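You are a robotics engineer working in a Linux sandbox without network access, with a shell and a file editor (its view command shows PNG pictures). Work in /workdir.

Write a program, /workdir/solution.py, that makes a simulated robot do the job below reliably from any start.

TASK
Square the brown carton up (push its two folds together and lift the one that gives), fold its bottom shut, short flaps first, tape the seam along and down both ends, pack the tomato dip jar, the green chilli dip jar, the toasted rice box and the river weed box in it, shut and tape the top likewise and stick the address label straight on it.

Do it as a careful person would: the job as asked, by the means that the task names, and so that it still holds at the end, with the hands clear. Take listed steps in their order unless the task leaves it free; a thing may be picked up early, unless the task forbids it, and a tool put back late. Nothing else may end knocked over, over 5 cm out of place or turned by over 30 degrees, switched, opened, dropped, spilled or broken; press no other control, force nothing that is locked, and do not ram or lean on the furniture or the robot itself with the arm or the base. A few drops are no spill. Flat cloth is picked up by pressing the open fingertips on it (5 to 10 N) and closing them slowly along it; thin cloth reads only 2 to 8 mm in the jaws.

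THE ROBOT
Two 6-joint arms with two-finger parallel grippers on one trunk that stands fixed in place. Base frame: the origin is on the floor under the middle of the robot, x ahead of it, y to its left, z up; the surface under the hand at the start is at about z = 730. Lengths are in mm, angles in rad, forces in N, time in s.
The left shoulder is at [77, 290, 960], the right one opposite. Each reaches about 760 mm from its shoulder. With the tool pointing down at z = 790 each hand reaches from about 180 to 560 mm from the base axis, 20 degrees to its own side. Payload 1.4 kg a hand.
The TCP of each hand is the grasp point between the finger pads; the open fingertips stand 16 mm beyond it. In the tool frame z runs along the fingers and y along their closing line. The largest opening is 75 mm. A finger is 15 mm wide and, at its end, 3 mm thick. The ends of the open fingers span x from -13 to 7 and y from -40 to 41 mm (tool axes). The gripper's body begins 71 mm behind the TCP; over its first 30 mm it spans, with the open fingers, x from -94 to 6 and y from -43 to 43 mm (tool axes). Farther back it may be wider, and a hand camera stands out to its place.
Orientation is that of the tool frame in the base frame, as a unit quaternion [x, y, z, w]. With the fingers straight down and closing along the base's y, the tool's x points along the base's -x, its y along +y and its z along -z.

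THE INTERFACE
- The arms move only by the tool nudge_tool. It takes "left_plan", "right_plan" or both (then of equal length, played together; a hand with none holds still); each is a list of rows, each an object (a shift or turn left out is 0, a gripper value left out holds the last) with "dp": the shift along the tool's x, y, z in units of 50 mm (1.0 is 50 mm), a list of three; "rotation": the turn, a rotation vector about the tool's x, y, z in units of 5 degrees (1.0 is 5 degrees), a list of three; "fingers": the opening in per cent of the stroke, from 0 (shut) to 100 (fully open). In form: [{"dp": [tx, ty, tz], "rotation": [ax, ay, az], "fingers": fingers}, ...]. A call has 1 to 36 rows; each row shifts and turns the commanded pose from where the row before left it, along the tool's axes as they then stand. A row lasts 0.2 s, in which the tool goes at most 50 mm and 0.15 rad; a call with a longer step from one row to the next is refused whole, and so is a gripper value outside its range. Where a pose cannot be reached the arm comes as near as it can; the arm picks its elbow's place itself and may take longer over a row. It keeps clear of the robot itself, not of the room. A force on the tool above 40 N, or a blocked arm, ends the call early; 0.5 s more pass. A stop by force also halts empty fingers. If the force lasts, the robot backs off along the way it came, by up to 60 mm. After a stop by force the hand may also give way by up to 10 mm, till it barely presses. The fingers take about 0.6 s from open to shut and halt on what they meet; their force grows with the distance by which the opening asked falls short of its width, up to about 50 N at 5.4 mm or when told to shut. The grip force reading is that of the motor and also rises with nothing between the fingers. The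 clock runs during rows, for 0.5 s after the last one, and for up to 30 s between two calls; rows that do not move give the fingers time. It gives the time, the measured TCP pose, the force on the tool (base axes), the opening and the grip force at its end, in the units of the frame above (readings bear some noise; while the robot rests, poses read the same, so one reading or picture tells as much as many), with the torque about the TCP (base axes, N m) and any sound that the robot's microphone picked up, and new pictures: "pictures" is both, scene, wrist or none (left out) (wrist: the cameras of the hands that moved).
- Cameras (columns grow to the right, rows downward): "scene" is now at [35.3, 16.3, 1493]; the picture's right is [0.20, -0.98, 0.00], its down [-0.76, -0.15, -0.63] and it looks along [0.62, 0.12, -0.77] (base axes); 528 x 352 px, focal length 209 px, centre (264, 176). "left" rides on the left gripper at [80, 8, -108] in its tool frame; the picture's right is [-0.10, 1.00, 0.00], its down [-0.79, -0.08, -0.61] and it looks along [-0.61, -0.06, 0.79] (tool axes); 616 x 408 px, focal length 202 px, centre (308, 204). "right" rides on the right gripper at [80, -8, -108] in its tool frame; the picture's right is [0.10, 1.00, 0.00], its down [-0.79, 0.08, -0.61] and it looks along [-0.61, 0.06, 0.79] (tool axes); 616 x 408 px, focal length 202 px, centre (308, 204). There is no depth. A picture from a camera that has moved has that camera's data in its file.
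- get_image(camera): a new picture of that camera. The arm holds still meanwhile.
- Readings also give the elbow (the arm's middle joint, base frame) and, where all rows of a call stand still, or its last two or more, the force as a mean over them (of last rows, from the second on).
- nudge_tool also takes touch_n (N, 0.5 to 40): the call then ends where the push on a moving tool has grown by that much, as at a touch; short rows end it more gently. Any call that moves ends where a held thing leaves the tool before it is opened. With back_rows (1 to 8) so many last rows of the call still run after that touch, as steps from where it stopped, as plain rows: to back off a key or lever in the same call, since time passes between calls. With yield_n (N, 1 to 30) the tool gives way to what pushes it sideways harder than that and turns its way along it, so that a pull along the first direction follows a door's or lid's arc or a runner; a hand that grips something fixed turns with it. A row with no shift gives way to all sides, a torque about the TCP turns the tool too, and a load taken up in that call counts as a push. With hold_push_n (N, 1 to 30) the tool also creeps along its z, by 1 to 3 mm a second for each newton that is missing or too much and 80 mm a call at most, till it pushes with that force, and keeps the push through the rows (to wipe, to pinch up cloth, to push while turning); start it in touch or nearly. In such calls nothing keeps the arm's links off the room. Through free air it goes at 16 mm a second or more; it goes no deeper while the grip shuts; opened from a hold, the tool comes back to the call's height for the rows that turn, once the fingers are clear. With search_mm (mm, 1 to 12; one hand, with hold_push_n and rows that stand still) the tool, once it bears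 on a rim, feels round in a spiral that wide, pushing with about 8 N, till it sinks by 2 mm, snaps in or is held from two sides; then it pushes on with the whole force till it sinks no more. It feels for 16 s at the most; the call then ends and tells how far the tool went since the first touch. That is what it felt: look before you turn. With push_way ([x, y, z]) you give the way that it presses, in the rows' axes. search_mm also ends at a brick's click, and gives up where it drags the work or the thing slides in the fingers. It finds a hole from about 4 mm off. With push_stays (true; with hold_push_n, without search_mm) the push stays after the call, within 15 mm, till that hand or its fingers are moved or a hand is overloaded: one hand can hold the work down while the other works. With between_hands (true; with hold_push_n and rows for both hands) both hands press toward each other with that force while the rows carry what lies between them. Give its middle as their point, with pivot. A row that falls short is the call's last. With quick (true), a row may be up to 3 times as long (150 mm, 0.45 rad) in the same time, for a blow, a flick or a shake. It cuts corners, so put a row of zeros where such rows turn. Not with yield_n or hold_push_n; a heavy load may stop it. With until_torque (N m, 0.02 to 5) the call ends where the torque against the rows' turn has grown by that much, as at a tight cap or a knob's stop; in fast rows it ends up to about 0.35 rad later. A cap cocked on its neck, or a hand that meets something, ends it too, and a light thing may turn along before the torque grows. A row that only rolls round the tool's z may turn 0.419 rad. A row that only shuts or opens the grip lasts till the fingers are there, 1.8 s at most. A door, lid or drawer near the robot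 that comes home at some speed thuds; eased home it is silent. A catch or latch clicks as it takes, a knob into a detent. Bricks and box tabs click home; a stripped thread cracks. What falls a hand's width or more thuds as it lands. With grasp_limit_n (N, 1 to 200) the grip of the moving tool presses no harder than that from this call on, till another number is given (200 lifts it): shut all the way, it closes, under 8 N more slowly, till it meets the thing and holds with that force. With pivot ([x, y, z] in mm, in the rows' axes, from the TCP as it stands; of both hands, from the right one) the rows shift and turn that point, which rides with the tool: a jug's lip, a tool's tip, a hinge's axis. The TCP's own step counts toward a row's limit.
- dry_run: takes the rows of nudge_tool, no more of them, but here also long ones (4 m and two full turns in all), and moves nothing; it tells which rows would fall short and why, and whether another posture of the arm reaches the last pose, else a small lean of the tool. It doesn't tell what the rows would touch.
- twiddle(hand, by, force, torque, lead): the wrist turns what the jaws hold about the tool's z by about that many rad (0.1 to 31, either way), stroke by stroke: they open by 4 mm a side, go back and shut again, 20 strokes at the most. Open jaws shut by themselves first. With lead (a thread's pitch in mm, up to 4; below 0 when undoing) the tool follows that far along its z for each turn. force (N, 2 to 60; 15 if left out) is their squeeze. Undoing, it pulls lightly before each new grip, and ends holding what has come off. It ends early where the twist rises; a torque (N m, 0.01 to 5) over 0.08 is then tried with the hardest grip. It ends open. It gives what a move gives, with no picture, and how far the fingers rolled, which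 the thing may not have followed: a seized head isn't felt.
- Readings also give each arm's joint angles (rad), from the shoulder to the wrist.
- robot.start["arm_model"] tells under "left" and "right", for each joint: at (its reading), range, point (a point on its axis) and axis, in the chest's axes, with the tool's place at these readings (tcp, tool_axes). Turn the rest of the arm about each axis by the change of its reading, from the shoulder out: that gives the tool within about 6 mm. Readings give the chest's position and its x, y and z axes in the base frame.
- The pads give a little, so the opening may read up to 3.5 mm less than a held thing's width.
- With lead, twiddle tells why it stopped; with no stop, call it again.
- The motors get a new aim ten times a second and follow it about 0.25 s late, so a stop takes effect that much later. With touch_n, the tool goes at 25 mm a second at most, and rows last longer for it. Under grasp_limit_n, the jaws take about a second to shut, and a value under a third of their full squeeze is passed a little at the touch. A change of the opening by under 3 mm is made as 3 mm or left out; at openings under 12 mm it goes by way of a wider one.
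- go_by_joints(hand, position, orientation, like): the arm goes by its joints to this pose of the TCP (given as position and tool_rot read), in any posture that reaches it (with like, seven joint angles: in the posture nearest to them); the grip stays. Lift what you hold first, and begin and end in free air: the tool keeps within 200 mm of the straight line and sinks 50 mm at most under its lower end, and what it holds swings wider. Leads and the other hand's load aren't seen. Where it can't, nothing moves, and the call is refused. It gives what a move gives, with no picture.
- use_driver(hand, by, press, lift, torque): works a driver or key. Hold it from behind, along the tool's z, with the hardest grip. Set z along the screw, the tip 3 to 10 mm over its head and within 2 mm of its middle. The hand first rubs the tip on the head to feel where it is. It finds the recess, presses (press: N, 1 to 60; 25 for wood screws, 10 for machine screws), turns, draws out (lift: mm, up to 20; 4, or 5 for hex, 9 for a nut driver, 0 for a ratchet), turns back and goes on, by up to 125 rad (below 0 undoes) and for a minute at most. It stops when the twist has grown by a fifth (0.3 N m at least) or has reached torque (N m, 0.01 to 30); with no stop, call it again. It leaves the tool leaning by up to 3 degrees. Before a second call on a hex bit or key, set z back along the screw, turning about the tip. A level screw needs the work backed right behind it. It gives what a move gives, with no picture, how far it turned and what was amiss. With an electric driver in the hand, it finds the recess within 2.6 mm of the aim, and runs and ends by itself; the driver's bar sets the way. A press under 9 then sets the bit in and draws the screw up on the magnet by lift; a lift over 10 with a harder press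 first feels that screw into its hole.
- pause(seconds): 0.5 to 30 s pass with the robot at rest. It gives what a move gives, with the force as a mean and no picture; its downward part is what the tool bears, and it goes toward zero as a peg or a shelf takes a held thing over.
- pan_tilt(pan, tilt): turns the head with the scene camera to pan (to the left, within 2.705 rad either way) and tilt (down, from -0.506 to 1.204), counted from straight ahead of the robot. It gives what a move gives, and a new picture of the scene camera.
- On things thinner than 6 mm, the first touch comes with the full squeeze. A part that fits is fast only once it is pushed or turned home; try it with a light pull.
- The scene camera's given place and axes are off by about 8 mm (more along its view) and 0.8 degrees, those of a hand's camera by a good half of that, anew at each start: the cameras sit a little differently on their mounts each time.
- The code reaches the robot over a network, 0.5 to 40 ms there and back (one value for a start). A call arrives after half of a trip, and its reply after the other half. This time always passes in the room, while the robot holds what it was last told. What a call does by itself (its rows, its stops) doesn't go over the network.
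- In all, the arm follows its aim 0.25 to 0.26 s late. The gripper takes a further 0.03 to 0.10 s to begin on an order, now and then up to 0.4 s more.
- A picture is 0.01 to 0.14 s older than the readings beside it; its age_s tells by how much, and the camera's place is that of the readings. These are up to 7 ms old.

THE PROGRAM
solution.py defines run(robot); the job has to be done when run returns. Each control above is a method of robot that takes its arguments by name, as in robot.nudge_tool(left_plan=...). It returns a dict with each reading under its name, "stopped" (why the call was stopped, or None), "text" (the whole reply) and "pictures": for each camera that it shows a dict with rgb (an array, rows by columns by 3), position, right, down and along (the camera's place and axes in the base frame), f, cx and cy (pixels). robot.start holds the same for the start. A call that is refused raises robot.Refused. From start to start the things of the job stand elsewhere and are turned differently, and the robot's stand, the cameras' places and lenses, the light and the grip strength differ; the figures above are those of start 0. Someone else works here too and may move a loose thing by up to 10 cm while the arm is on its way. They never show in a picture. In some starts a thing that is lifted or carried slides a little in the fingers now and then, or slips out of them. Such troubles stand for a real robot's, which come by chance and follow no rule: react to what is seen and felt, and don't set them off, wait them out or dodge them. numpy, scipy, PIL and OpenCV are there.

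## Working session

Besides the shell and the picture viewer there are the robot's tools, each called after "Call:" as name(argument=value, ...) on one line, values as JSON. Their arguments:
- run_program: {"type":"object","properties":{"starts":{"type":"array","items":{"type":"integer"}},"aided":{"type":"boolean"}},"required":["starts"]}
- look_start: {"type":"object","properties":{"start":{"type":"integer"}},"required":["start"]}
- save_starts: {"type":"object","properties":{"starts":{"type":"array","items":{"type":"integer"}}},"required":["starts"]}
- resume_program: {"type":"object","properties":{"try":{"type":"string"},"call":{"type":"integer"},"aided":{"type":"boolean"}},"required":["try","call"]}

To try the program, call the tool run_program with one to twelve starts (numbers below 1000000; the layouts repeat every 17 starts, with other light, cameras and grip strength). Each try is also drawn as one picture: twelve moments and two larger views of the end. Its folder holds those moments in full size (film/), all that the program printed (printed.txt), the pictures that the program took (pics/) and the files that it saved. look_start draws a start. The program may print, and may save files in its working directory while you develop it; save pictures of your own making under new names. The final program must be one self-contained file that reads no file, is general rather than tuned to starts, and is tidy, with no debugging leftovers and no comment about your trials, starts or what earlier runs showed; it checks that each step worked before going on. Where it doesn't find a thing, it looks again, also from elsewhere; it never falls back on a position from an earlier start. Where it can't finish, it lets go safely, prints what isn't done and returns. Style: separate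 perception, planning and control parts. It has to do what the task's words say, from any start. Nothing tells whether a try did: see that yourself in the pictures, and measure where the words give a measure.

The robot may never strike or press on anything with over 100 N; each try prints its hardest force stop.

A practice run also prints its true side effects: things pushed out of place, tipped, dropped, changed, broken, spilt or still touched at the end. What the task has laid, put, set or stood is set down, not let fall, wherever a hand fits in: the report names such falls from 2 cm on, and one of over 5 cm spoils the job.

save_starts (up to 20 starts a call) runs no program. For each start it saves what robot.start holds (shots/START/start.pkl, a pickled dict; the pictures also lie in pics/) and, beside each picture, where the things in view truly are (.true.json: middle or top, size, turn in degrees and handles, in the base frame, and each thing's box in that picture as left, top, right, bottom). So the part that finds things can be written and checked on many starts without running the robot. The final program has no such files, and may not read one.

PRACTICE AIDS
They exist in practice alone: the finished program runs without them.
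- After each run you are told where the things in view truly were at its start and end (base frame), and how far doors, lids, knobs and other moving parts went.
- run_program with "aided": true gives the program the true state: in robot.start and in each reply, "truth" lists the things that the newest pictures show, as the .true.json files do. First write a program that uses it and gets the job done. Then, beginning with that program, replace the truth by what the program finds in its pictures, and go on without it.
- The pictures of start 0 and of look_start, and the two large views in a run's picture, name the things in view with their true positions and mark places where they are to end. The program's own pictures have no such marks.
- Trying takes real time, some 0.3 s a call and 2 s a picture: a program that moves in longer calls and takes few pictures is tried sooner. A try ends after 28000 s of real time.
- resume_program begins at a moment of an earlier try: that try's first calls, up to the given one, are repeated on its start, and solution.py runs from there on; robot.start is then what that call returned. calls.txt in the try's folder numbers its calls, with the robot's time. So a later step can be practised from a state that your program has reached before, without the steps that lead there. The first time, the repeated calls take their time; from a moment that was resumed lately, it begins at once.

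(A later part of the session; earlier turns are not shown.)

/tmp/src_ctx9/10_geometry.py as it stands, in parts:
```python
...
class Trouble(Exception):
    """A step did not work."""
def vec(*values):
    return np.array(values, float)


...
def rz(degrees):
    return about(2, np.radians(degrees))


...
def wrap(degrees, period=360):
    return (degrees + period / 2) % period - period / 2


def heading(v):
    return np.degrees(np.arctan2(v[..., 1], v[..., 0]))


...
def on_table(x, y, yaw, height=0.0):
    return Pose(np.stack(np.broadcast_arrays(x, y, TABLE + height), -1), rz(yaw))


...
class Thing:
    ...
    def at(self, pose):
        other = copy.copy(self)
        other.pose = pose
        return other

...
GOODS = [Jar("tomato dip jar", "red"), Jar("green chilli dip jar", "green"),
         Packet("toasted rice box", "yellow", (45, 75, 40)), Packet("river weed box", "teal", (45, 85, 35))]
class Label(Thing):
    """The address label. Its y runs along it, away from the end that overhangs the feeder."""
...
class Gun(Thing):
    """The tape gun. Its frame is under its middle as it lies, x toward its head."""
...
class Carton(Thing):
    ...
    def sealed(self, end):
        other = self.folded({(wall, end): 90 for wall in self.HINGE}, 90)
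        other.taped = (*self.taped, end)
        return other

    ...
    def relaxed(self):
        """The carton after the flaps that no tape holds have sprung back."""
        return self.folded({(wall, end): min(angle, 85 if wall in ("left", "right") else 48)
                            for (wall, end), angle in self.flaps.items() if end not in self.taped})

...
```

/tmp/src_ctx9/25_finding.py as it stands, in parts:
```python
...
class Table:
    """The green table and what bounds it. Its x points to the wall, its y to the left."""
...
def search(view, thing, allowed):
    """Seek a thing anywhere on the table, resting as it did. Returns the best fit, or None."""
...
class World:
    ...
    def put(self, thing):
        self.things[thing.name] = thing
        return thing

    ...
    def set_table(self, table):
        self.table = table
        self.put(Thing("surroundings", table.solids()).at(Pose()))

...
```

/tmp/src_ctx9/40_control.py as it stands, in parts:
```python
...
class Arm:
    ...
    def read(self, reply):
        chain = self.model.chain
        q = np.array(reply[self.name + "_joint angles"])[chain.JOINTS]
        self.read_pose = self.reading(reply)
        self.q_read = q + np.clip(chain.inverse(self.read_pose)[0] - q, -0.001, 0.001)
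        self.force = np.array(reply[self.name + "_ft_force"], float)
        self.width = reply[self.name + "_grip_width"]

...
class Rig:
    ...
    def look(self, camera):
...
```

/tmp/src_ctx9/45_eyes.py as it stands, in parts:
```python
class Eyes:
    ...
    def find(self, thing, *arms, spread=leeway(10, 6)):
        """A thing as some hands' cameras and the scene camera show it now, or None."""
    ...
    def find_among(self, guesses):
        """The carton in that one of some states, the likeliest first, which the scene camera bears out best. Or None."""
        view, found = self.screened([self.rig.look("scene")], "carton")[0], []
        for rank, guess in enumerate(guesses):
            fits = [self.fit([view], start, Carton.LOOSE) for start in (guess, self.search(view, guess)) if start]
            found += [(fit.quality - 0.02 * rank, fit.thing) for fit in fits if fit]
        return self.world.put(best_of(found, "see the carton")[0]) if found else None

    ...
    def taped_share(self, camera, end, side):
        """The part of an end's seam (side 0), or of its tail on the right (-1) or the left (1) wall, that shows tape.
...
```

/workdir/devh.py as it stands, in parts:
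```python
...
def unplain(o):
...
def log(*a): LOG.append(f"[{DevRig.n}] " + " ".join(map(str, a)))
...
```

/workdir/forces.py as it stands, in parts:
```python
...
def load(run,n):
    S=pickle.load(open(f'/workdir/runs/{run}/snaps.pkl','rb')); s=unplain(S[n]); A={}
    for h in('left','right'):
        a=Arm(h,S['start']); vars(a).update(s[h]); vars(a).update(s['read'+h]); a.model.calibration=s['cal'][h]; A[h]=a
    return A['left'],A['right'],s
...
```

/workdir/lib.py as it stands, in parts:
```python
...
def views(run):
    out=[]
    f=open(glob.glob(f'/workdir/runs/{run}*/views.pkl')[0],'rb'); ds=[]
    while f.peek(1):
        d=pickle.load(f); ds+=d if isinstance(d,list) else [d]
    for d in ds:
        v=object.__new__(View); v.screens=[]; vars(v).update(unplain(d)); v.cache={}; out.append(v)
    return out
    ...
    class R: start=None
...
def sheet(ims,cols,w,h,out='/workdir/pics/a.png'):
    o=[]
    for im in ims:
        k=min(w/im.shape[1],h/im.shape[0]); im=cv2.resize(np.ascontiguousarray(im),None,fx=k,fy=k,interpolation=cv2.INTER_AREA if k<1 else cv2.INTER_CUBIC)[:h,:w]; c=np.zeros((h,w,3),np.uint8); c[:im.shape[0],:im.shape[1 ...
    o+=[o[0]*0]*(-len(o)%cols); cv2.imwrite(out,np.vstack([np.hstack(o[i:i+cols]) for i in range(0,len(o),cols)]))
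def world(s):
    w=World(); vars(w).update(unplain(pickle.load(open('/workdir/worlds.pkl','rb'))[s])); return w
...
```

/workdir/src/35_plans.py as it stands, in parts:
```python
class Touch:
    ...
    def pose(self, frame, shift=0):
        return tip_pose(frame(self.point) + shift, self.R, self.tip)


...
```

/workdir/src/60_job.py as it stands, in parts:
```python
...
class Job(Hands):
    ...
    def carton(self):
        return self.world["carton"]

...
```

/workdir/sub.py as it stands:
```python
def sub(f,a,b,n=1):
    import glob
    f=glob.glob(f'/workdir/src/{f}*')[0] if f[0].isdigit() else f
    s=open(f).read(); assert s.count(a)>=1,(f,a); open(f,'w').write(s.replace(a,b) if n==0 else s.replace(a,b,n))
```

```bash
cd /workdir && cat > /tmp/e.py <<'E'
from sub import sub
sub('25','''        top = points[labels == np.argmax(np.bincount(labels[labels > 0])), :2]
        middle, size, angle = cv2.minAreaRect(np.float32(top))
        yaw = wrap(angle + 90 * (size[0] > size[1]), 180)
        self.pose, self.half = on_table(*middle, yaw), vec(min(size), max(size)) / 2
''','''        top = np.uint8(labels == np.argmax(np.bincount(labels[labels > 0])))
        self.pose, self.half = self.outline(points[top > cv2.erode(top, np.ones((3, 3)))])
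''')
sub('25','''    def find_leaflet(self, local, white):''','''    @staticmethod
    def outline(rim):
        """The pose and the half size of that rectangle round some points which the most of them lie on."""
        yaws = np.arange(-90, 90, 0.5)
        local = (rim @ rz(yaws))[..., :2]
        low, high = np.percentile(local, (0.5, 99.5), axis=1, keepdims=True)
        hugging = np.exp(-(np.minimum(local - low, high - local).min(-1) / 10) ** 2).sum(1)
        i = np.argmax(hugging * (np.diff(high - low)[:, 0, 0] > 0))
        return on_table(*rz(yaws[i])[:2, :2] @ (low + high)[i, 0] / 2, yaws[i]), (high - low)[i, 0] / 2

    def find_leaflet(self, local, white):''')
sub('30','''                    return list(way[1:])
''','''                    return [*way[1:-1][np.abs(np.diff(way[:-1], axis=0)).max(1) > 0.005], way[-1]]
''')
E
python /tmp/e.py; cat > /tmp/s.py <<'E'
from lib import *
import os
done=set()
for d in sorted(glob.glob('runs/12[0-2]_start*')+glob.glob('runs/11*_start*'),reverse=True):
    S=int(d.split('start')[1]); 
    if S in done or not os.path.exists(d+'/snaps.pkl'): continue
    try:
        sn=pickle.load(open(d+'/snaps.pkl','rb')); n=sn['survey']['n']; vs=[v for v in views(d.split('/')[1]) if v.name=='scene' and v.n<=n]
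    except Exception as e: continue
    if len(vs)<2: continue
    done.add(S); out=[f"{S:3d} L{S%17:2d}"]
    old=unplain(sn['survey'])['world']['table']
    for t in (old,vs[0],vs[-1]):
        try: t=t if t is old else Table(t)
        except Trouble as e: out.append(str(e)); continue
        out.append(f"| {t.pose.p[:2].round(0)} {heading(t.pose.R[:,0]):.1f} {t.half.round(0)} lf{t.leaflet[0].p[:2].round(0)} {t.leaflet[1]:.0f}")
    print(*out)
E
python - < /tmp/s.py
```

```text
 49 L15 | [ 584. -144.] -1.1 [331. 408.] lf[ 696. -151.] 448 | [ 585. -143.] -1.0 [329. 407.] lf[ 696. -151.] 448 | [ 569. -136.] 0.0 [319. 400.] lf[ 680. -142.] 436
 47 L13 | [ 690. -182.] 0.0 [338. 410.] lf[ 784. -192.] 448 | [ 690. -182.] 0.0 [334. 410.] lf[ 784. -192.] 448 | [ 670. -178.] 0.0 [322. 398.] lf[ 764. -190.] 436
 44 L10 | [ 578. -182.] -0.4 [320. 397.] lf[ 676. -204.] 432 | [ 580. -182.] 0.0 [320. 394.] lf[ 676. -204.] 432 | [ 573. -182.] 0.0 [321. 398.] lf[ 672. -202.] 436
 43 L 9 | [ 620. -184.] 0.0 [324. 396.] lf[ 748. -190.] 436 | [ 620. -184.] 0.0 [324. 396.] lf[ 748. -190.] 436 | [ 618. -182.] 0.0 [322. 398.] lf[ 744. -186.] 436
 42 L 8 | [ 620. -158.] 0.0 [320. 390.] lf[ 744. -164.] 424 | [ 622. -158.] 0.0 [318. 390.] lf[ 744. -164.] 424 | [ 622. -178.] 0.0 [322. 398.] lf[ 752. -186.] 436
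 41 L 7 | [ 602. -206.] -0.4 [312. 388.] lf[ 724. -214.] 420 | [ 602. -206.] 0.0 [314. 386.] lf[ 724. -214.] 420 | [ 620. -232.] -0.5 [323. 398.] lf[ 746. -240.] 432
 40 L 6 | [ 675. -224.] 1.0 [324. 401.] lf[ 803. -226.] 436 | [ 675. -223.] 1.0 [323. 400.] lf[ 803. -226.] 436 | [ 669. -232.] 0.0 [321. 400.] lf[ 796. -238.] 436
 39 L 5 | [ 670. -180.] 0.0 [330. 404.] lf[ 800. -214.] 444 | [ 669. -179.] 0.5 [328. 404.] lf[ 801. -214.] 444 | [ 662. -182.] 0.0 [318. 398.] lf[ 792. -218.] 436
 38 L 4 | [ 668. -232.] 0.0 [320. 392.] lf[ 748. -286.] 428 | [ 666. -232.] 0.0 [318. 392.] lf[ 748. -286.] 428 | [ 665. -232.] -0.5 [322. 399.] lf[ 746. -290.] 436
 36 L 2 | [ 402. -195.] -18.0 [258. 492.] lf[ 449. -378.] 119 | [ 448. -209.] -44.0 [317. 398.] lf[ 575. -253.] 433 | [ 452. -216.] -44.5 [318. 397.] lf[ 579. -259.] 436
 35 L 1 | [ 611. -224.] -1.1 [319. 398.] lf[ 734. -231.] 432 | [ 611. -224.] -1.0 [318. 396.] lf[ 734. -231.] 432 | [ 622. -232.] 0.0 [322. 400.] lf[ 744. -238.] 436
 34 L 0 | [ 564. -189.] -0.8 [313. 391.] lf[ 672. -182.] 428 | [ 564. -190.] -1.0 [311. 390.] lf[ 672. -180.] 424 | [ 569. -184.] -0.5 [320. 398.] lf[ 680. -176.] 432
 32 L15 | [ 606. -129.] 0.8 [338. 414.] lf[ 716. -134.] 452 | [ 605. -130.] 1.0 [336. 413.] lf[ 716. -134.] 452 | [ 574. -132.] 0.0 [322. 400.] lf[ 680. -138.] 436
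 31 L14 | [ 624. -173.] 0.4 [322. 398.] lf[ 751. -176.] 432 | [ 624. -173.] 0.5 [322. 398.] lf[ 751. -178.] 436 | [ 622. -182.] 0.0 [322. 398.] lf[ 748. -186.] 436
 29 L12 | [ 612. -180.] -0.7 [321. 400.] lf[ 739. -186.] 436 | [ 612. -180.] -0.5 [319. 398.] lf[ 739. -186.] 436 | [ 616. -182.] 0.0 [320. 398.] lf[ 744. -186.] 436
 26 L 9 | [ 646. -172.] 0.0 [330. 400.] lf[ 772. -178.] 436 | [ 646. -172.] 0.0 [330. 400.] lf[ 772. -178.] 436 | [ 620. -182.] 0.0 [324. 398.] lf[ 748. -186.] 436
 25 L 8 | [ 606. -176.] 0.0 [310. 384.] lf[ 728. -182.] 420 | [ 606. -176.] 0.0 [310. 384.] lf[ 728. -182.] 420 | [ 622. -180.] 0.0 [322. 396.] lf[ 748. -186.] 436
 21 L 4 | [ 658. -240.] 0.0 [322. 400.] lf[ 732. -294.] 436 | [ 658. -240.] 0.0 [318. 400.] lf[ 732. -294.] 436 | [ 666. -232.] 0.0 [322. 400.] lf[ 740. -288.] 440
 20 L 3 | [ 620. -172.] 0.0 [320. 396.] lf[ 744. -168.] 432 | [ 620. -172.] 0.0 [320. 396.] lf[ 744. -168.] 432 | [ 622. -180.] 0.0 [322. 396.] lf[ 744. -174.] 436
 18 L 1 | [ 636. -242.] -0.4 [335. 408.] lf[ 761. -248.] 448 | [ 636. -242.] 0.0 [332. 406.] lf[ 760. -248.] 448 | [ 622. -232.] 0.0 [322. 400.] lf[ 744. -240.] 440
  6 L 6 | [ 688. -219.] 0.5 [334. 406.] lf[ 815. -224.] 448 | [ 687. -220.] 1.0 [332. 407.] lf[ 815. -224.] 448 | [ 666. -232.] 0.0 [322. 400.] lf[ 792. -238.] 436
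  3 L 3 | [ 628. -189.] 0.3 [322. 396.] lf[ 751. -182.] 428 | [ 628. -188.] 0.0 [320. 396.] lf[ 752. -182.] 428 | [ 622. -182.] 0.0 [322. 398.] lf[ 744. -176.] 432
 14 L14 | [ 636. -186.] -0.7 [321. 394.] lf[ 761. -194.] 428 | [ 635. -186.] -0.5 [320. 394.] lf[ 761. -194.] 428 | [ 624. -182.] 0.0 [324. 398.] lf[ 752. -190.] 436
 10 L10 | [ 565. -184.] -0.5 [319. 395.] lf[ 662. -208.] 432 | [ 566. -184.] -0.5 [316. 394.] lf[ 662. -208.] 432 | [ 570. -182.] 0.0 [318. 398.] lf[ 668. -202.] 436
  1 L 1 | [ 632. -230.] -0.4 [326. 400.] lf[ 756. -236.] 440 | [ 634. -230.] 0.0 [326. 398.] lf[ 756. -236.] 440 | [ 616. -234.] 0.0 [320. 398.] lf[ 740. -240.] 440
  9 L 9 | [ 614. -177.] -0.4 [320. 397.] lf[ 741. -184.] 432 | [ 615. -178.] -0.5 [319. 396.] lf[ 742. -184.] 432 | [ 618. -182.] 0.0 [322. 398.] lf[ 748. -186.] 436
  8 L 8 | [ 636. -173.] 0.8 [320. 393.] lf[ 761. -176.] 432 | [ 636. -173.] 1.0 [318. 393.] lf[ 761. -176.] 432 | [ 624. -178.] 0.5 [323. 399.] lf[ 752. -184.] 440
  7 L 7 | [ 618. -242.] -0.4 [324. 401.] lf[ 744. -250.] 436 | [ 618. -241.] 0.0 [322. 399.] lf[ 744. -250.] 436 | [ 618. -234.] 0.0 [322. 398.] lf[ 748. -242.] 436
  4 L 4 | [ 684. -230.] 0.0 [328. 402.] lf[ 760. -288.] 440 | [ 684. -232.] 0.5 [326. 402.] lf[ 761. -288.] 440 | [ 668. -232.] 0.0 [320. 400.] lf[ 744. -286.] 436
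 13 L13 | [ 710. -198.] 0.0 [346. 418.] lf[ 808. -206.] 452 | [ 712. -198.] 0.0 [344. 418.] lf[ 808. -206.] 452 | [ 672. -182.] 0.0 [324. 398.] lf[ 768. -192.] 432
 12 L12 | [ 620. -176.] -1.1 [327. 406.] lf[ 748. -183.] 440 | [ 620. -176.] -0.5 [326. 403.] lf[ 748. -184.] 440 | [ 614. -182.] 0.0 [318. 398.] lf[ 740. -188.] 432
  0 L 0 | [ 574. -188.] 0.0 [322. 396.] lf[ 684. -178.] 436 | [ 575. -188.] 0.0 [321. 396.] lf[ 684. -178.] 436 | [ 570. -184.] -0.5 [321. 398.] lf[ 681. -176.] 440
 11 L11 | [ 627. -173.] -0.8 [328. 402.] lf[ 733. -184.] 440 | [ 628. -173.] -0.5 [329. 402.] lf[ 734. -184.] 440 | [ 616. -178.] 0.0 [320. 398.] lf[ 724. -188.] 432
  5 L 5 | [ 668. -184.] -0.6 [326. 399.] lf[ 799. -224.] 432 | [ 668. -184.] -0.5 [326. 399.] lf[ 799. -224.] 432 | [ 666. -182.] 0.0 [322. 398.] lf[ 796. -220.] 432
```

```bash
cd /workdir && cat src/62_closing.py; sed -n 28,60p fake.py
```

```text
    # ---------------------------------------------------------------- folding an end shut

    def fold_flaps(self, end):
        """Fold the short flaps in, then crease the long ones over them.

        The right flap is bent so far that it stays down. The left one is held down till a long flap covers it."""
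        near, far = Carton.long_walls(end)
        self.keep_in_place(end)
        if self.carton.flaps[far, end] < 20 or self.carton.flaps["left", end] < 66:
            self.fold_short_flaps(far, end)
        self.crease_flap(far, end)
        self.crease_flap(near, end)

    def fold_short_flaps(self, far, end):
        plan = self.plan
        self.crease_flap("left", end)
        self.crease_flap("right", end)
        hold = self.take_flap(far, end, plan.flap_turn)
        if self.carton.flaps["right", end] < 72:
            self.leave_flap(self.push_flap("right", end, plan.OVERBENT, (52, 44)))
        fold = self.push_flap("left", end, plan.HELD_DOWN, (-30, -38))
        self.turn_flap(hold, far, end, plan.TUCKED)
        self.leave_flap(fold, 85)
        self.park(self.right)
        self.turn_flap(hold, far, end, plan.TURNED)
        self.let_flap_go(hold, far, end, Carton.rest_after(plan.TURNED))

    def crease_flap(self, wall, end):
        """Crease a flap till it stays bent."""
        key = (wall, end)

        def plan(carton):
            arm, touch = chosen = self.plan.crease(*key)
            return chosen, lambda carton: {arm: Go(touch.pose(carton.flap(*key), 15 * Z), 0)}

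        for least in (44, 34, 34, 34, 34):
            if self.carton.flaps[key] > least:
                return
            carton, (arm, touch) = self.approach("carton", plan, spread=Carton.LOOSE)
            if carton.flaps[key] < -9:
                self.right_flap(*key)
            elif carton.flaps[key] <= least:
                self.weigh_down(arm, touch, *key)
                self.locate(self.carton, arm, spread=Carton.LOOSE)
        raise Trouble(f"the {wall} flap could not be creased")

    def weigh_down(self, arm, touch, wall, end):
        """Take a flap down by its edge. A push from straight above neither slides the carton nor shears it."""
        carton, key = self.carton, (wall, end)
        start, rest, full = carton.flaps[key], Carton.rest_after(self.plan.CREASED), carton.wall(wall)[1] / 26

        def along_arc(angles, weights):
            return [Go(touch.pose(carton.flap(*key, angle)), push=-weight * Z, at=touch.tip) for angle, weight in zip(angles, weights)]

        angles = np.linspace(start, self.plan.CREASED, 10)
        way = along_arc(angles, full * np.interp(angles - start, (0, 30), (1 if start < 10 else 0.35, 1)))
        self.move(arm, [touch.pose(carton.flap(*key)), way[0]], speed=50)
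        for first in (1, 4, 7):
            self.move(arm, way[first:first + 3], speed=14)
            _, out, inward = carton.flap(*key, 0).local(arm.pose(touch.tip))
            if not 52 < np.hypot(out, inward) < 95:
                raise Trouble(f"the fingers came off the {wall} flap")
            self.world.put(carton.folded({key: max(start, Carton.rest_after(np.degrees(np.arctan2(inward, out))))}))
        angles = np.linspace(self.plan.CREASED, rest, 5)[1:]
        self.move(arm, [*along_arc(angles, (angles - rest) / 14), touch.pose(carton.flap(*key, rest), 30 * Z)], speed=70)

    def push_flap(self, wall, end, target, alongs):
        """Push a creased flap further with the right hand, while the left one holds the carton and bears that push."""
        key, arm, holder = (wall, end), self.right, self.left

        def plan(carton):
            fold = self.plan.fold(*key, target, alongs)
            return fold, lambda carton: {arm: Go(fold.pose(carton, carton.flaps[key], 15), 0)}

        start, fold = self.approach("carton", plan, spread=Carton.LOOSE)
        angle, held, extra = start.flaps[key], holder.pose.p, 0.0
        self.move(arm, fold.pose(start, angle), speed=60)
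        for _ in range(20):
            goal = min(angle + (13 if angle < 100 else 10), target + 5)
            pose, way = fold.pose(self.carton, goal), start.flap(*key, (angle + 2 * goal) / 3).R[:, 2]
            push = way * np.clip(Carton.bending_force(goal, start.flaps[key]) + extra, 0, 12)
            self.bear({arm: Go(pose, push=push),
                       holder: Go(push=-push * (1, 1, 0) - 3.5 * Z, at=holder.goal.local(pose.p) / 2)}, speed=25)
            carton = start.at(start.pose.moved((holder.pose.p - held) * (1, 1, 0)))
            angle = carton.pushed_to(*key, arm.pose)
            self.world.put(carton.folded({key: angle}))
            extra += 0.3 * np.radians(goal - angle) * 60 / arm.lead_of(way, FINGERTIP)
            if angle > target - 1.5:
                return fold
        raise Trouble(f"the {wall} flap did not go down")

    def leave_flap(self, fold, rest=None):
        """Let a pushed flap come back to where it rests, and lift the fingers off it."""
        key, carton = (fold.wall, fold.end), self.carton
        rest = rest or Carton.rest_after(carton.flaps[key])
        way = [Go(fold.pose(carton, angle), push=0 * Z) for angle in np.linspace(carton.flaps[key], rest, 4)]
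        self.move_all({self.right: way + [fold.pose(carton, rest, 40)], self.left: Go(push=-3.5 * Z, at=0 * Z)}, speed=80)
        self.world.put(carton.folded({key: rest}))

    def take_flap(self, wall, end, choice):
        """Grip a flap with the hold that a choice gives for it."""
        def plan(carton):
            hold = choice(wall, end)
            return hold, lambda carton: {hold.arm: Go(hold.hover(carton.flap(wall, end)), hold.opening)}

        carton, hold = self.approach("carton", plan, spread=Carton.LOOSE)
        self.move(hold.arm, carton.flap(wall, end) * hold.pose, speed=80)
        self.grip_card(hold)
        return hold

    def right_flap(self, wall, end):
        """Bend back a flap that leans outward."""
        hold = self.take_flap(wall, end, self.plan.righting)
        self.turn_flap(hold, wall, end, self.plan.RIGHTED)
        self.let_flap_go(hold, wall, end, 0)
        self.locate(self.carton, hold.arm, spread=Carton.LOOSE)

    def turn_flap(self, hold, wall, end, angle, weight=4.5):
        """Turn a gripped flap about its hinge, with some weight on it to keep the carton in place."""
        carton, now = self.carton, self.carton.gripped_at(wall, end, hold.arm.goal)
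        grip = carton.flap(wall, end, now).inverse() * hold.arm.goal
        self.move(hold.arm, [Go(carton.flap(wall, end, step) * grip, push=-weight * Z, at=0 * Z)
                             for step in np.linspace(now, angle, 5)[1:]], speed=40, spin=0.22)
        self.world.put(carton.folded({(wall, end): angle}))

    def let_flap_go(self, hold, wall, end, rest):
        self.turn_flap(hold, wall, end, rest, 0.0)
        self.release(Hold(hold.arm, hold.pose, 24, hold.way_in))

    def shut_flaps(self, stroke):
        """Press both long flaps down with the left hand's open fingers, and keep them down."""
        end = stroke.end

        def plan(carton):
            touch = self.plan.shutting(stroke)
            return touch, lambda carton: {self.left: Go(touch.pose(carton.seam(end), 75 * Z), 75)}

        carton, touch = self.approach("carton", plan, spread=Carton.LOOSE)
        arm, seam, opening = self.left, carton.seam(end), 75
        for _ in range(16):
            height = seam.local(arm.pose(touch.tip))[2]
            if height < 9:
                self.bear({arm: Go(touch.pose(seam), 24, self.plan.holding(0 * Z), touch.tip)}, speed=70)
                self.world.put(carton.folded({(wall, end): 90 for wall in Carton.HINGE}))
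                return touch
            opening = min(opening, np.interp(height, (4, 14, 24, 32, 38), (24, 32, 46, 60, 75)))
            push = arm.push + 0.9 * arm.error(touch.tip)
            self.move(arm, Go(touch.pose(seam, (height - 14) * Z), opening, push * min(1, 10.5 / norm(push)), touch.tip), speed=70)
        raise Trouble("the long flaps did not go down")
            s.rep(); a=g['ARMS'][hand]; s.c[hand]=Pose(position,Rot.from_quat(orientation).as_matrix()); s.q[hand]=a.model.chain.inverse(s.c[hand])[0]; return s.rep()
        def __getattr__(s,n): return lambda **k: s.rep()
    def find(self,thing,*a,**k): return self.world.put(thing)
    def survey(j):
        W=pickle.load(open('/workdir/worlds.pkl','rb')); vars(j.world).update(g['unplain'](W[S%17 if S%17 in W else 5])); j.park(j.left,j.right)
        j.place=j.plan.work_place()
    g['Eyes'].find=find; g['Eyes'].check_grip=lambda *a:True; g['Eyes'].taped_share=lambda *a:1; g['Eyes'].fit=lambda self,v,t,*a:type('F',(),dict(thing=t)); g['Job'].survey=survey; g['Eyes'].refresh=lambda *a:0; g['Eyes'].find_among=lambda self,G:self.world.put(G[0]); g['TRIES']=1; g['FAKE']=True
    if 'fake_patches' in g: g['fake_patches']()
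    o=io.StringIO(); t=time.time()
    with contextlib.redirect_stdout(o): g['run'](F())
    L=o.getvalue().strip().split('\n'); os.replace('log.txt',f'/tmp/fk/log{S}.txt'); os.replace('snaps.pkl',f'/tmp/fk/snaps{S}.pkl')
    print(S,f'{time.time()-t:.0f}s',*(L if 'v' in sys.argv else [l for l in L if '!!' in l] or ['ok',L[-1]]))
for S in [int(a) for a in sys.argv[1:] if a.isdigit()] or (range(17) if 'all' in sys.argv else [None]): one(S)
```

```bash
cd /workdir && cat > /tmp/e.py <<'E'
from sub import sub
sub('60','''        view = self.rig.look("scene")
        for kind in (Gun(), Label(), *GOODS):''','''        view = self.rig.look("scene")
        self.world.set_table(Table(view))
        for kind in (Gun(), Label(), *GOODS):''')
sub('63','''        shut = self.eyes.find_among([self.carton.sealed(end), self.carton.relaxed()])
        if not shut or end not in shut.taped:
            raise Trouble(f"the {end} did not stay shut")
        seam, shares = shut.seam(end), [self.eyes.taped_share("scene", end, 0)]
        for arm, side in ((self.right, -1), (self.left, 1)) * bool(shares[0] > 0.92):''','''        untaped = self.carton
        shares = [self.eyes.taped_share("scene", end, 0) if self.eyes.find(untaped.sealed(end)) else 0]
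        if shares[0] < 0.5:
            self.world.put(untaped.at(self.carton.pose))
            raise Trouble(f"the {end} did not stay shut")
        seam = self.carton.seam(end)
        for arm, side in ((self.right, -1), (self.left, 1)) * bool(shares[0] > 0.92):''')
E
python /tmp/e.py; sed -n '/^class View/,/^class Calibration/p' src/20_perception.py; grep -n "plan packing\|leaves\|left the\|STOP" runs/122_start42/log.txt | tail -8 | cut -c1-200
```

```text
class View:
    """One picture, with the camera's pose (x right, y down, z ahead)."""

    def __init__(self, name, picture):
        self.name, self.rgb = name, np.asarray(picture["rgb"])
        self.f, self.centre = picture["f"], vec(picture["cx"], picture["cy"])
        R = np.array([picture["right"], picture["down"], picture["along"]], float).T
        self.given = Pose(picture["position"], Rotation.from_matrix(R).as_matrix())
        self.pose, self.q, self.opening = self.given, None, None
        self.cast, self.table_level = np.zeros(2), 135.0
        self.blockers, self.screens = np.zeros((0, 4)), []
        self.cache = {}

    def project(self, points, pose=None):
        local = (pose or self.pose).local(points)
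        depth = local[..., 2]
        return local[..., :2] / np.maximum(depth, 8)[..., None] * self.f + self.centre, depth

    def at_height(self, pixels, z):
        flat = (np.asarray(pixels, float) - self.centre) / self.f
        rays = np.concatenate([flat, np.ones_like(flat[..., :1])], -1) @ self.pose.R.T
        return self.pose.p + rays * ((z - self.pose.p[2]) / np.minimum(rays[..., 2:], -1e-3))

    @staticmethod
    def sample(image, pixels, outside=np.nan):
        return map_coordinates(image, [pixels[..., 1] - 0.5, pixels[..., 0] - 0.5], order=1, cval=outside)

    def colours(self):
        if "colours" not in self.cache:
            self.cache["colours"] = cv2.GaussianBlur(self.rgb.astype(np.float32), (0, 0), 0.6)
        return self.cache["colours"]

    def chroma(self):
        logs = np.log(self.colours() + 4)
        return logs[..., [0, 2]] - logs[..., 1:2] - self.cast

    def likeness(self, *paints):
        """For each pixel, from 0 to 1, how much it looks like one of the paints."""
        for paint in set(paints) - set(self.cache):
            off = (((self.chroma() - PAINTS[paint][:2]) / PAINTS[paint][2:]) ** 2).sum(-1)
            self.cache[paint] = (1 / (1 + off ** 3)).astype(np.float32)
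            if paint == "white":
                self.cache[paint] *= np.clip(self.colours()[..., 1] / self.table_level * 3 - 2.2, 0, 1)
        return np.maximum.reduce([self.cache[paint] for paint in paints])

    def balance(self):
        """The camera's colour cast and its brightness, as the green table shows them."""
        chroma, level = self.chroma() - PAINTS["table"][:2], self.colours()[..., 1]
        cast = np.zeros(2)
        for width in (0.13, 0.08, 0.06):
            table = (norm(chroma - cast) < width) & (level > 60)
            if table.sum() < 400:
                return self.cast, self.table_level
            cast = np.median(chroma[table], 0)
        return self.cast + cast, float(np.median(level[table]))

    def sees(self, points, border=4):
        """Whether points lie in the picture with no screen and no part of the robot before them."""
        pixels, depth = self.project(points)
        free = (depth > 25) & (np.abs(pixels - self.centre) < self.centre - border).all(-1)
        rays, balls = points - self.pose.p, self.blockers[:, :3] - self.pose.p
        free &= self.pose.p[0] + rays[..., 0] * np.clip(
            (self.pose.p[2] - PLATE_TOP) / np.maximum(-rays[..., 2], 1), 0, 1) > PLATE_FRONT + 4
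        for screen in self.screens:
            free &= ~screen.hides(self.pose.p, points)
        along = unit(rays) @ balls.T
        aside = np.sqrt(np.maximum((balls ** 2).sum(1) - along ** 2, 0))
        hidden = (aside < self.blockers[:, 3] + 2) & (along > 0) & (along < norm(rays)[..., None] + 5)
        return free & ~hidden[..., norm(balls) > self.blockers[:, 3] + 15].any(-1)

    def share(self, points, *paints):
        """The part of some points that shows a paint, and the part of them that is in sight."""
        seen = self.sees(points)
        values = self.sample(self.likeness(*paints), self.project(points[seen])[0], 0)
        return (float((values > 0.5).mean()) if seen.any() else 0.0), float(seen.mean())


def flap_showing(views, carton, key, angles):
    """For a flap at each of some angles, the part of it that stands out from the rest and shows card, less the part that does not."""
    x, y = grid(np.linspace(-0.45, 0.45, 9) * carton.wall(key[0])[1], range(8, 75, 9))
    frames = carton.flap(*key, np.asarray(angles, float))
    points, total = frames[:, None](np.column_stack([x, y, 0 * x])), 0
    rest = [Solid(carton.pose * panel.pose, 2 * panel.half + 3) for other, panel in carton.panels().items() if other != key]
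    for view in views:
        free = view.sees(points) & ~np.any([panel.hides(view.pose.p, 3 * points - 2 * view.pose.p) for panel in rest], 0)
        card = 2 * view.sample(view.likeness(*carton.paints), view.project(points)[0], 0.5) - 1
        total += (free * card).mean(1) * np.abs((frames.R[:, :, 2] * unit(frames.p - view.pose.p)).sum(1))
    return total


def misjudged_flaps(views, carton):
    """Better angles for those flaps that do not show where they are thought to be."""
    angles, better = np.arange(-60.0, 91, 5), {}
    for key, angle in carton.flaps.items():
        if key[1] not in carton.taped:
            thought, *others = flap_showing(views, carton, key, [angle, *angles])
            best = np.argmax(others - np.abs(angles - angle) / 1000)
            if others[best] > thought + 0.25 and abs(angles[best] - angle) > 12 and max(others[best], -thought) > 0.2:
                better[key] = angles[best]
    return better


def derivative(function, values, h=1e-4):
    """The derivatives of an array function, one for each value along the first axis."""
    at = function(values)
    return np.array([(function(values + h * e) - at) / h for e in np.eye(len(values))]).reshape(-1, *at.shape)


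class Sighting:
    """The outer silhouette of some convex bodies in one view, and the edges found near it."""

    def __init__(self, view, pose, bodies, paints, reach):
        self.view, self.pose = view, pose
        self.trace(bodies)
        self.pixels, depth = view.project(self.points, pose)
        self.scale = view.f / np.maximum(depth, 25)
        self.shifts, self.found = np.zeros(len(depth)), np.zeros(len(depth), bool)
        self.good = self.found
        if len(depth):
            self.seek(paints, np.clip(reach * np.median(self.scale), 2, 45))

    def trace(self, bodies):
        """Set points along the silhouette; each is a blend of two of the bodies' vertices."""
        vertices = np.vstack(bodies)
        pixels, depth = self.view.project(vertices, self.pose)
        ends, owners = [], []
        for k, first in enumerate(np.cumsum([0] + [len(body) for body in bodies[:-1]])):
            hull = first + cv2.convexHull(np.float32(pixels[first:first + len(bodies[k])]), returnPoints=False)[:, 0]
            ends += zip(hull, np.roll(hull, -1))
            owners += [k] * len(hull)
        (a, b), owners = np.array(ends).T, np.array(owners)
        length = norm(pixels[b] - pixels[a]) + 1e-9
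        normals = (pixels[b] - pixels[a])[:, ::-1] * (1, -1) / length[:, None]
        step = 2.5 if self.view.name == "scene" else 5.0
        counts = np.minimum(length / step + 0.75, 60).astype(int) * (np.minimum(depth[a], depth[b]) > 8)
        edge = np.repeat(np.arange(len(a)), counts)
        part = (np.arange(len(edge)) - np.repeat(np.cumsum(counts) - counts, counts) + 0.5) / counts[edge]
        blend = np.eye(len(vertices))[a[edge]] * (1 - part[:, None]) + np.eye(len(vertices))[b[edge]] * part[:, None]
        points = blend @ vertices
        outside = self.view.project(points, self.pose)[0] + 2.5 * normals[edge]
        beyond = outside @ normals.T - (pixels[a] * normals).sum(1)
        covered = (np.maximum.reduceat(beyond, np.unique(owners, return_index=True)[1], 1) < 1).any(1)
        keep = ~covered & self.view.sees(points)
        self.blend, self.points, self.normals = blend[keep], points[keep], normals[edge][keep]

    def seek(self, paints, reach):
        """Find across the silhouette where the paint ends, then the exact place of that edge."""
        offsets = np.arange(-round(reach) - 2, round(reach) + 2.1, 0.5)
        line = self.pixels[:, None] + offsets[:, None] * self.normals[:, None]
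        profile = self.view.sample(self.view.likeness(*paints), line)
        steps = np.nan_to_num(profile[:, :-8] + profile[:, 2:-6] - profile[:, 6:-2] - profile[:, 8:]) / 2
        best = np.argmax(steps - 0.2 * np.abs(offsets[4:-4]) / reach, 1)
        rows, window = np.arange(len(best))[:, None], best[:, None] + np.arange(9)
        colours = np.stack([self.view.sample(channel, line[rows, window], 0)
                            for channel in np.moveaxis(self.view.colours(), -1, 0)], -1)
        contrast = colours[:, :1] - colours[:, -1:]
        cover = ((colours - colours[:, -1:]) * contrast).sum(-1) / ((contrast ** 2).sum(-1) + 1e-3)
        self.shifts = offsets[best] + 0.5 * (np.clip(cover, -0.2, 1.2).sum(1) - 0.5)
        self.found = steps[rows[:, 0], best] > 0.4

    def gradients(self, pose, points):
        """How each point's picture moves outward as the point moves in the room."""
        local = pose.local(points)
        depth = np.maximum(local[:, 2:], 8)
        along = -(self.normals * local[:, :2]).sum(1, keepdims=True) / depth
        return np.hstack([self.normals, along]) * self.view.f / depth @ pose.R.T

    def by_camera(self, pose, points):
        """The same for the camera's shift and turn, both in base axes."""
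        gradients = self.gradients(pose, points)
        return np.hstack([-gradients, -cross(points - pose.p, gradients)])


def leeway(shift, turn, lift=0.2, tilt=0.1):
    """How far a thing's pose may be off: in mm and degrees, along the table and off it."""
    return vec(shift, shift, lift, *np.radians([tilt, tilt, turn]))


class Fit:
    """A thing, changed till its silhouette lies on the edges in some views.

    The spread tells how far each of its values may be off, and the reach how far (mm)
    edges are sought at first. Each view's camera may give a little, too."""
    VIEW_SPREAD = leeway(1.0, 0.2, 1.0, 0.2)

    def __init__(self, views, thing, spread, reach, view_spread=VIEW_SPREAD):
        count = len(spread)
        prior = np.diag(1 / np.concatenate([spread, *[view_spread] * len(views)]) ** 2)
        x = np.zeros(len(prior))
        for reach in [*np.geomspace(reach, 4, 2 + int(3 * np.log(reach / 4))), 4]:
            bodies = thing.changed(x[:count]).bodies()
            motions = derivative(lambda change: np.vstack(thing.changed(change).bodies()), x[:count])
            self.sightings, J = [], []
            for i, view in enumerate(views):
                own = slice(count + 6 * i, count + 6 * i + 6)
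                sighting = Sighting(view, twisted(view.pose, x[own]), bodies, thing.paints, reach)
                rows = np.zeros((len(sighting.points), len(x)))
                rows[:, :count] = (sighting.blend @ motions * sighting.gradients(
                    sighting.pose, sighting.points)).sum(-1).T
                rows[:, own] = sighting.by_camera(sighting.pose, sighting.points)
                self.sightings.append(sighting)
                J.append(rows)
            x, errors, self.information = self.solve(x, np.vstack(J), prior, reach)
        self.change, self.cameras = x[:count], x[count:].reshape(-1, 6)
        self.thing = thing.changed(self.change)
        for sighting, own in zip(self.sightings, np.split(errors, np.cumsum([len(rows) for rows in J]))):
            sighting.good = sighting.found & (np.abs(own) < 1 + 1.2 * sighting.scale)
        self.count = sum(sighting.good.sum() for sighting in self.sightings)
        self.quality = self.count / (len(errors) + 3)

    def solve(self, x, J, prior, reach):
        shifts, found, scale = (np.concatenate([getattr(sighting, name) for sighting in self.sightings])
                                for name in ("shifts", "found", "scale"))
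        width = 0.4 + scale * reach / 6
        step = np.zeros(len(x))
        for loose in (4, 2, 1, 1):
            weights = found / (1 + ((J @ step - shifts) / (loose * width)) ** 2) ** 1.5 / (2 * width ** 2)
            information = J.T @ (J * weights[:, None]) + prior
            step = np.linalg.solve(information, J.T @ (weights * shifts) - prior @ x)
        return x + step, J @ step - shifts, information

    def doubt(self):
        """How far each value may still be off."""
        return np.sqrt(np.diag(np.linalg.inv(self.information)))[:len(self.change)]


def shut_fingertip(view, guess):
    """The pixel of the shut fingers' tip, or None."""
    left, top = guess.astype(int) - (22, 22)
    patch = view.rgb[top:top + 56, left:left + 45].astype(np.float32).max(2)
    finger = np.percentile(patch[-6:], 15)
    ground = np.median(patch[:12])
    if ground < finger + 50 or np.percentile(patch[:8], 2) < (ground + finger) / 2:
        return None
    cover = np.clip((ground - patch) / (ground - finger), 0, 1)
    labels = cv2.connectedComponents((cover > 0.5).astype(np.uint8))[1]
    blob = labels == labels[-1, np.argmax(cv2.blur(cover, (9, 1))[-1])]
    row = np.argmax(blob.any(1))
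    if not 6 < row < 42 or blob[row + 8].sum() > 16:
        return None
    columns = np.nonzero(blob[row + 1:row + 7])[1]
    column = int(round(columns.mean()))
    return vec(left + columns.mean() + 0.5, top + row + 2 - cover[row - 2:row + 2, column].sum())


class Calibration:
494:[551] plan packing 0.0s None
516:[572] plan packing 0.0s Hold(right <[ 0.  0. 65.] x[ 86. -50.  10.] z[  9.  -5. -99.]> 75) <[-77.  46.   4.] x[-100.   -0.   -0.] z[  0. -14.  99.]>
551:[611] plan packing 0.1s Hold(right <[ 0.  0. 65.] x[ 86. -50.   5.] z[   5.   -3. -100.]> 75) <[-77. -28.   2.] x[-50. -86.  -6.] z[  0.  -7. 100.]>
563:[623]    STOP stopped in row 5 (right hand): the held thing left the tool; the commanded pose is now the measured one
565:[623] !! chilli Trouble('a move ended early: stopped in row 5 (right hand): the held thing left the tool; the commanded pose is now the measured one') pack:3238 put_in:3246 go:2516 move:2495 move:
574:[633] plan packing 0.1s Hold(right <[ 0.  0. 65.] x[ 98. -17.   5.] z[   5.   -1. -100.]> 75) <[-77. -28.   2.] x[-77. -64.  -4.] z[  0.  -7. 100.]>
595:[660] plan packing 0.1s Hold(right <[ 0.  0. 65.] x[ 98. -17.   5.] z[   5.   -1. -100.]> 75) <[-77. -28.   2.] x[-77. -64.  -4.] z[  0.  -7. 100.]>
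617:[687] plan packing 0.1s Hold(right <[ 0.  0. 65.] x[ 97. -17.  16.] z[ 15.  -3. -99.]> 75) <[-77. -28.   2.] x[-87. -50.  -3.] z[  0.  -7. 100.]>
```

```bash
cd /workdir && cat > /tmp/s.py <<'E'
from lib import *
ims=[]
for run,lo,hi in (('122_start42',608,660),):
    for v in views(run):
        if lo<=v.n<=hi:
            t=[(x['centre'],x['tilt']) for x in (v.truth or []) if 'chilli' in x['name']]
            print(v.n,v.name,t); ims.append(v.rgb)
sheet(ims[:6],3,616,408)
E
python - < /tmp/s.py; sed -n 556,566p runs/122_start42/log.txt | cut -c1-160; sed -n '/^PAINTS/,/^$/p' src/20_perception.py
```

```text
610 right [([337.0, 92.0, 763.0], 0)]
611 scene [([337.0, 92.0, 763.0], 0)]
613 right [([337.0, 92.0, 763.0], 0)]
632 scene [([206.0, -107.0, 71.0], 97)]
633 scene [([206.0, -107.0, 71.0], 97)]
635 right [([206.0, -107.0, 71.0], 97)]
636 scene [([206.0, -107.0, 71.0], 97)]
638 scene [([206.0, -107.0, 71.0], 97)]
640 right [([206.0, -107.0, 71.0], 97)]
641 scene [([206.0, -107.0, 71.0], 97)]
643 right [([206.0, -107.0, 71.0], 97)]
644 scene [([206.0, -107.0, 71.0], 97)]
647 left [([206.0, -107.0, 71.0], 97)]
648 scene [([206.0, -107.0, 71.0], 97)]
650 left [([206.0, -107.0, 71.0], 97)]
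651 scene [([206.0, -107.0, 71.0], 97)]
659 scene [([206.0, -107.0, 71.0], 97)]
660 scene [([206.0, -107.0, 71.0], 97)]
[616]      R [333.  98. 851.] lag[-1.  1. -2.] w74.8
[617]      R [333.  98. 849.] lag[-1.  0.  0.] w74.8
[618]      R [336.  99. 801.] lag[-1. -2. -2.] w74.8
[619]      R [334.  95. 795.] lag[1. 2. 4.] w74.8
[620]      R [334.  97. 783.] lag[ 1. -1. -4.] w74.8
[621]      R [335.  96. 781.] lag[ 0. -0. -2.] w42.6
[622]      R [332.  91. 796.] lag[ 3.  6. 15.] w42.6
[623]    STOP stopped in row 5 (right hand): the held thing left the tool; the commanded pose is now the measured one
[623]      R [353.  61. 900.] lag[0. 0. 0.] w0.0
[623] !! chilli Trouble('a move ended early: stopped in row 5 (right hand): the held thing left the tool; the commanded pose is now the measured one') pack:3238
[624]    >> heard: thud
PAINTS = {"table": (-0.20, -0.15, 0.12, 0.11), "card": (0.24, -0.40, 0.16, 0.27),
          "tape": (0.48, -0.90, 0.19, 0.36), "red": (1.15, -0.12, 0.50, 0.30),
          "green": (-0.65, -0.55, 0.35, 0.24), "yellow": (0.16, -1.10, 0.15, 0.48),
          "teal": (-0.90, 0.00, 0.46, 0.17), "white": (0.00, -0.04, 0.13, 0.16)}
```

View /workdir/pics/a.png

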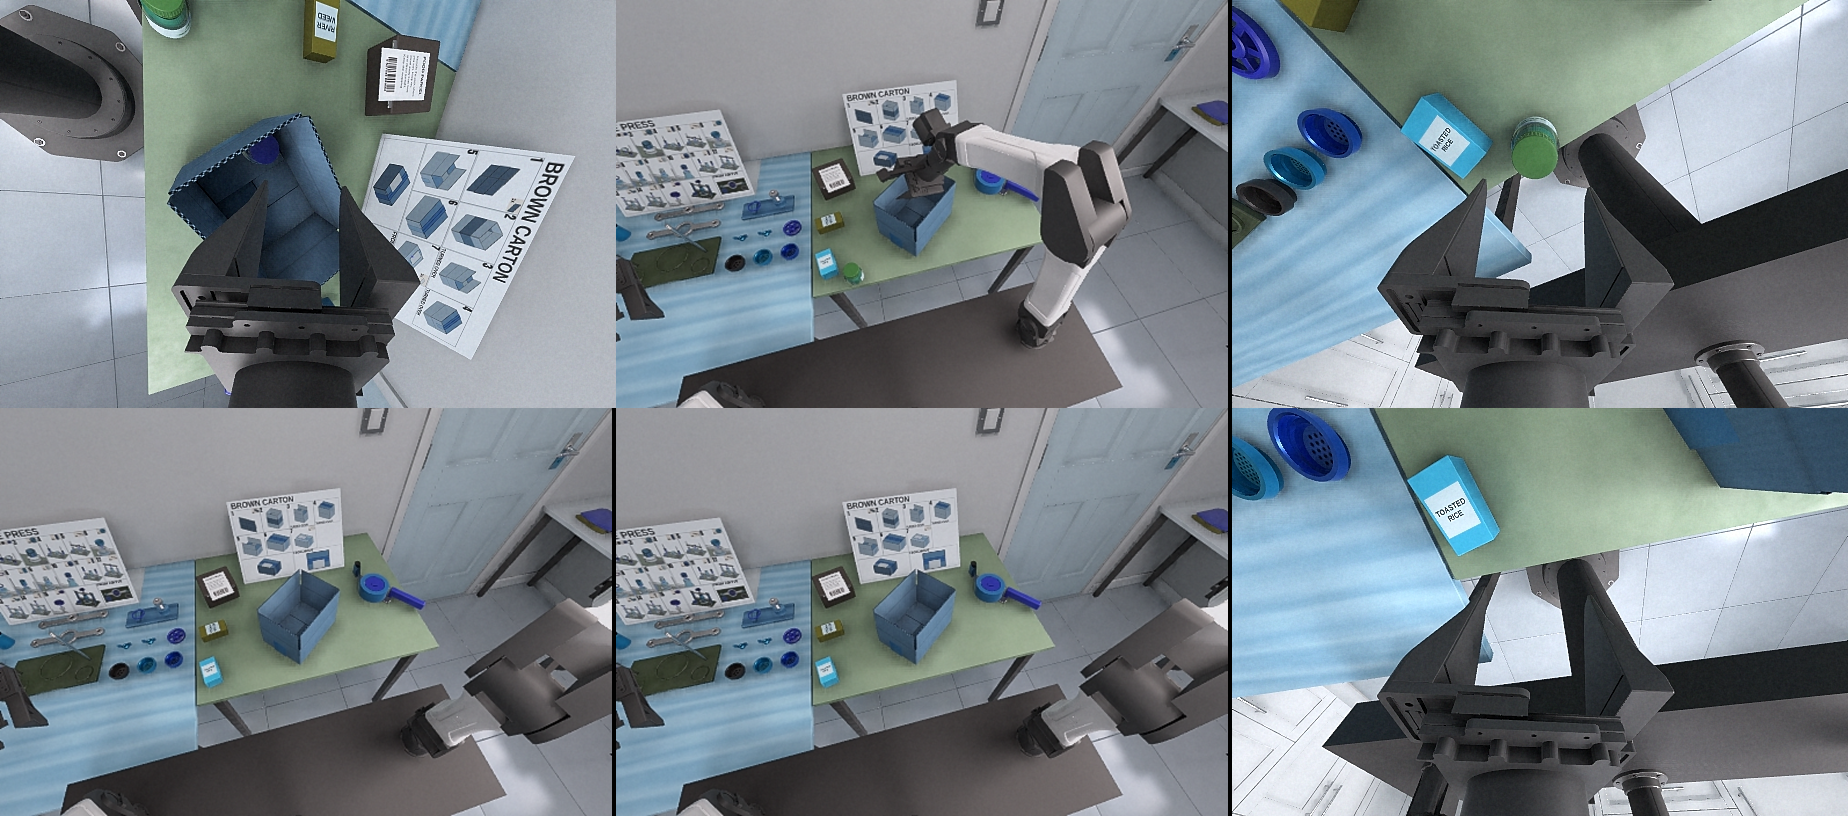

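```bash
cd /workdir && cat > /tmp/s.py <<'E'
import re,glob,numpy as np
# z lag right after lift and after the first carry move, by what is held
out={}
for f in glob.glob('runs/122_start*/log.txt'):
    L=open(f).read().split('\n'); kind=None; k=0
    for l in L:
        m=re.search(r'find \[.*?\] (tomato|green|toasted|river|tape gun)',l)
        if m: kind=m.group(1)
        m=re.match(r'\[\d+\]\s+[LR] \[.*?\] lag\[\s*(\S+)\s+(\S+)\s+(\S+?)\s*\] w(\S+)',l)
        if m:
            w=float(m.group(4)); held=40<w<45 or 21<w<23
            k=k+1 if held else 0
            if k in (2,3): out.setdefault((kind,k),[]).append(float(m.group(3)))
for k,v in sorted(out.items(),key=str): print(k,len(v),np.percentile(v,(10,50,90)))
E
python - < /tmp/s.py; sed -n '/^class Label/,/^class Carton/p' src/10_geometry.py; cat mk.sh mkall.sh
```

```text
('green', 2) 53 [-5.  7. 19.]
('green', 3) 45 [-6.   3.  10.6]
('river', 2) 58 [-7.   3.5 11. ]
('river', 3) 50 [-8.1 -0.   5.1]
('tomato', 2) 68 [-5.   7.5 17. ]
('tomato', 3) 60 [-6.   4.  11.1]
(None, 2) 12 [-6.9  0.   6.9]
(None, 3) 9 [-8.2 -2.   0.4]
class Label(Thing):
    """The address label. Its y runs along it, away from the end that overhangs the feeder."""
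    WIDTH, LENGTH, FEEDER_TOP = 76.0, 114.0, 75.0
    GIRTH, GRIPPED, DROOP = 0.0, vec(0, -41, 0), 15.0
    SLIP = vec(6, 2, 6, *np.radians([6, 5, 2]))

    def __init__(self):
        super().__init__("address label", [Solid(Pose(), (self.WIDTH + 1, self.LENGTH + 1, 0.2))], ["white"])
        self.pose = on_table(0, 0, 0, self.FEEDER_TOP)

    def drooping(self, tool):
        """The label as it hangs from the fingers of a tool that has pulled it off the feeder."""
        tilt = np.degrees(np.arcsin(-tool.R[2, 2])) + self.DROOP
        return self.at(Pose(tool(FINGERTIP), rz(heading(self.pose.R[:, 0])) @ rx(-tilt)) * Pose(-self.GRIPPED))

    def feeder(self):
        return Thing("label feeder", [block((-60, 60), (-34, 84), (-self.FEEDER_TOP, 0))]).at(self.pose)


class Gun(Thing):
    """The tape gun. Its frame is under its middle as it lies, x toward its head."""
    ROLLER, ROLLER_RADIUS = vec(141, -50, 29), 12.0
    GIRTH, WEIGHT, BALANCE = 22.0, 4.3, vec(30, -5, 25)
    ROLL, HANDLE = vec(38, 10, 29), vec(-86.5, -17, 29)

    def __init__(self):
        shape = [Solid(Pose(self.ROLL), (105, 105, 56), True), Solid(Pose(self.HANDLE), (134, 22, 36)),
                 Solid(Pose(self.ROLLER), (24, 24, 56), True), Solid(Pose((118, -26, 29), rz(-55)), (50, 20, 56)),
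                 Solid(Pose((0, -3, 3)), (70, 50, 6))]
        marks = [Solid(Pose(self.ROLL + (0, 0, 25)), (73, 73, 1), True), Solid(Pose(self.HANDLE), (127.5, 17.5, 29.5))]
        super().__init__("tape gun", shape, ["red"], marks, turns=range(0, 360, 8))


class Carton(Thing):
cat src/*.py devh.py x.py > solution.py && python fake.py "$@"
export OMP_NUM_THREADS=1 OPENBLAS_NUM_THREADS=1
cat src/*.py devh.py x.py > solution.py
(python fake.py 0 2 4 6 8 10 12 14 16 > /tmp/f1.txt 2>&1 &  python fake.py 1 3 5 7 9 11 13 15 > /tmp/f2.txt 2>&1; wait)
sort -n /tmp/f1.txt /tmp/f2.txt | cut -c1-150
```

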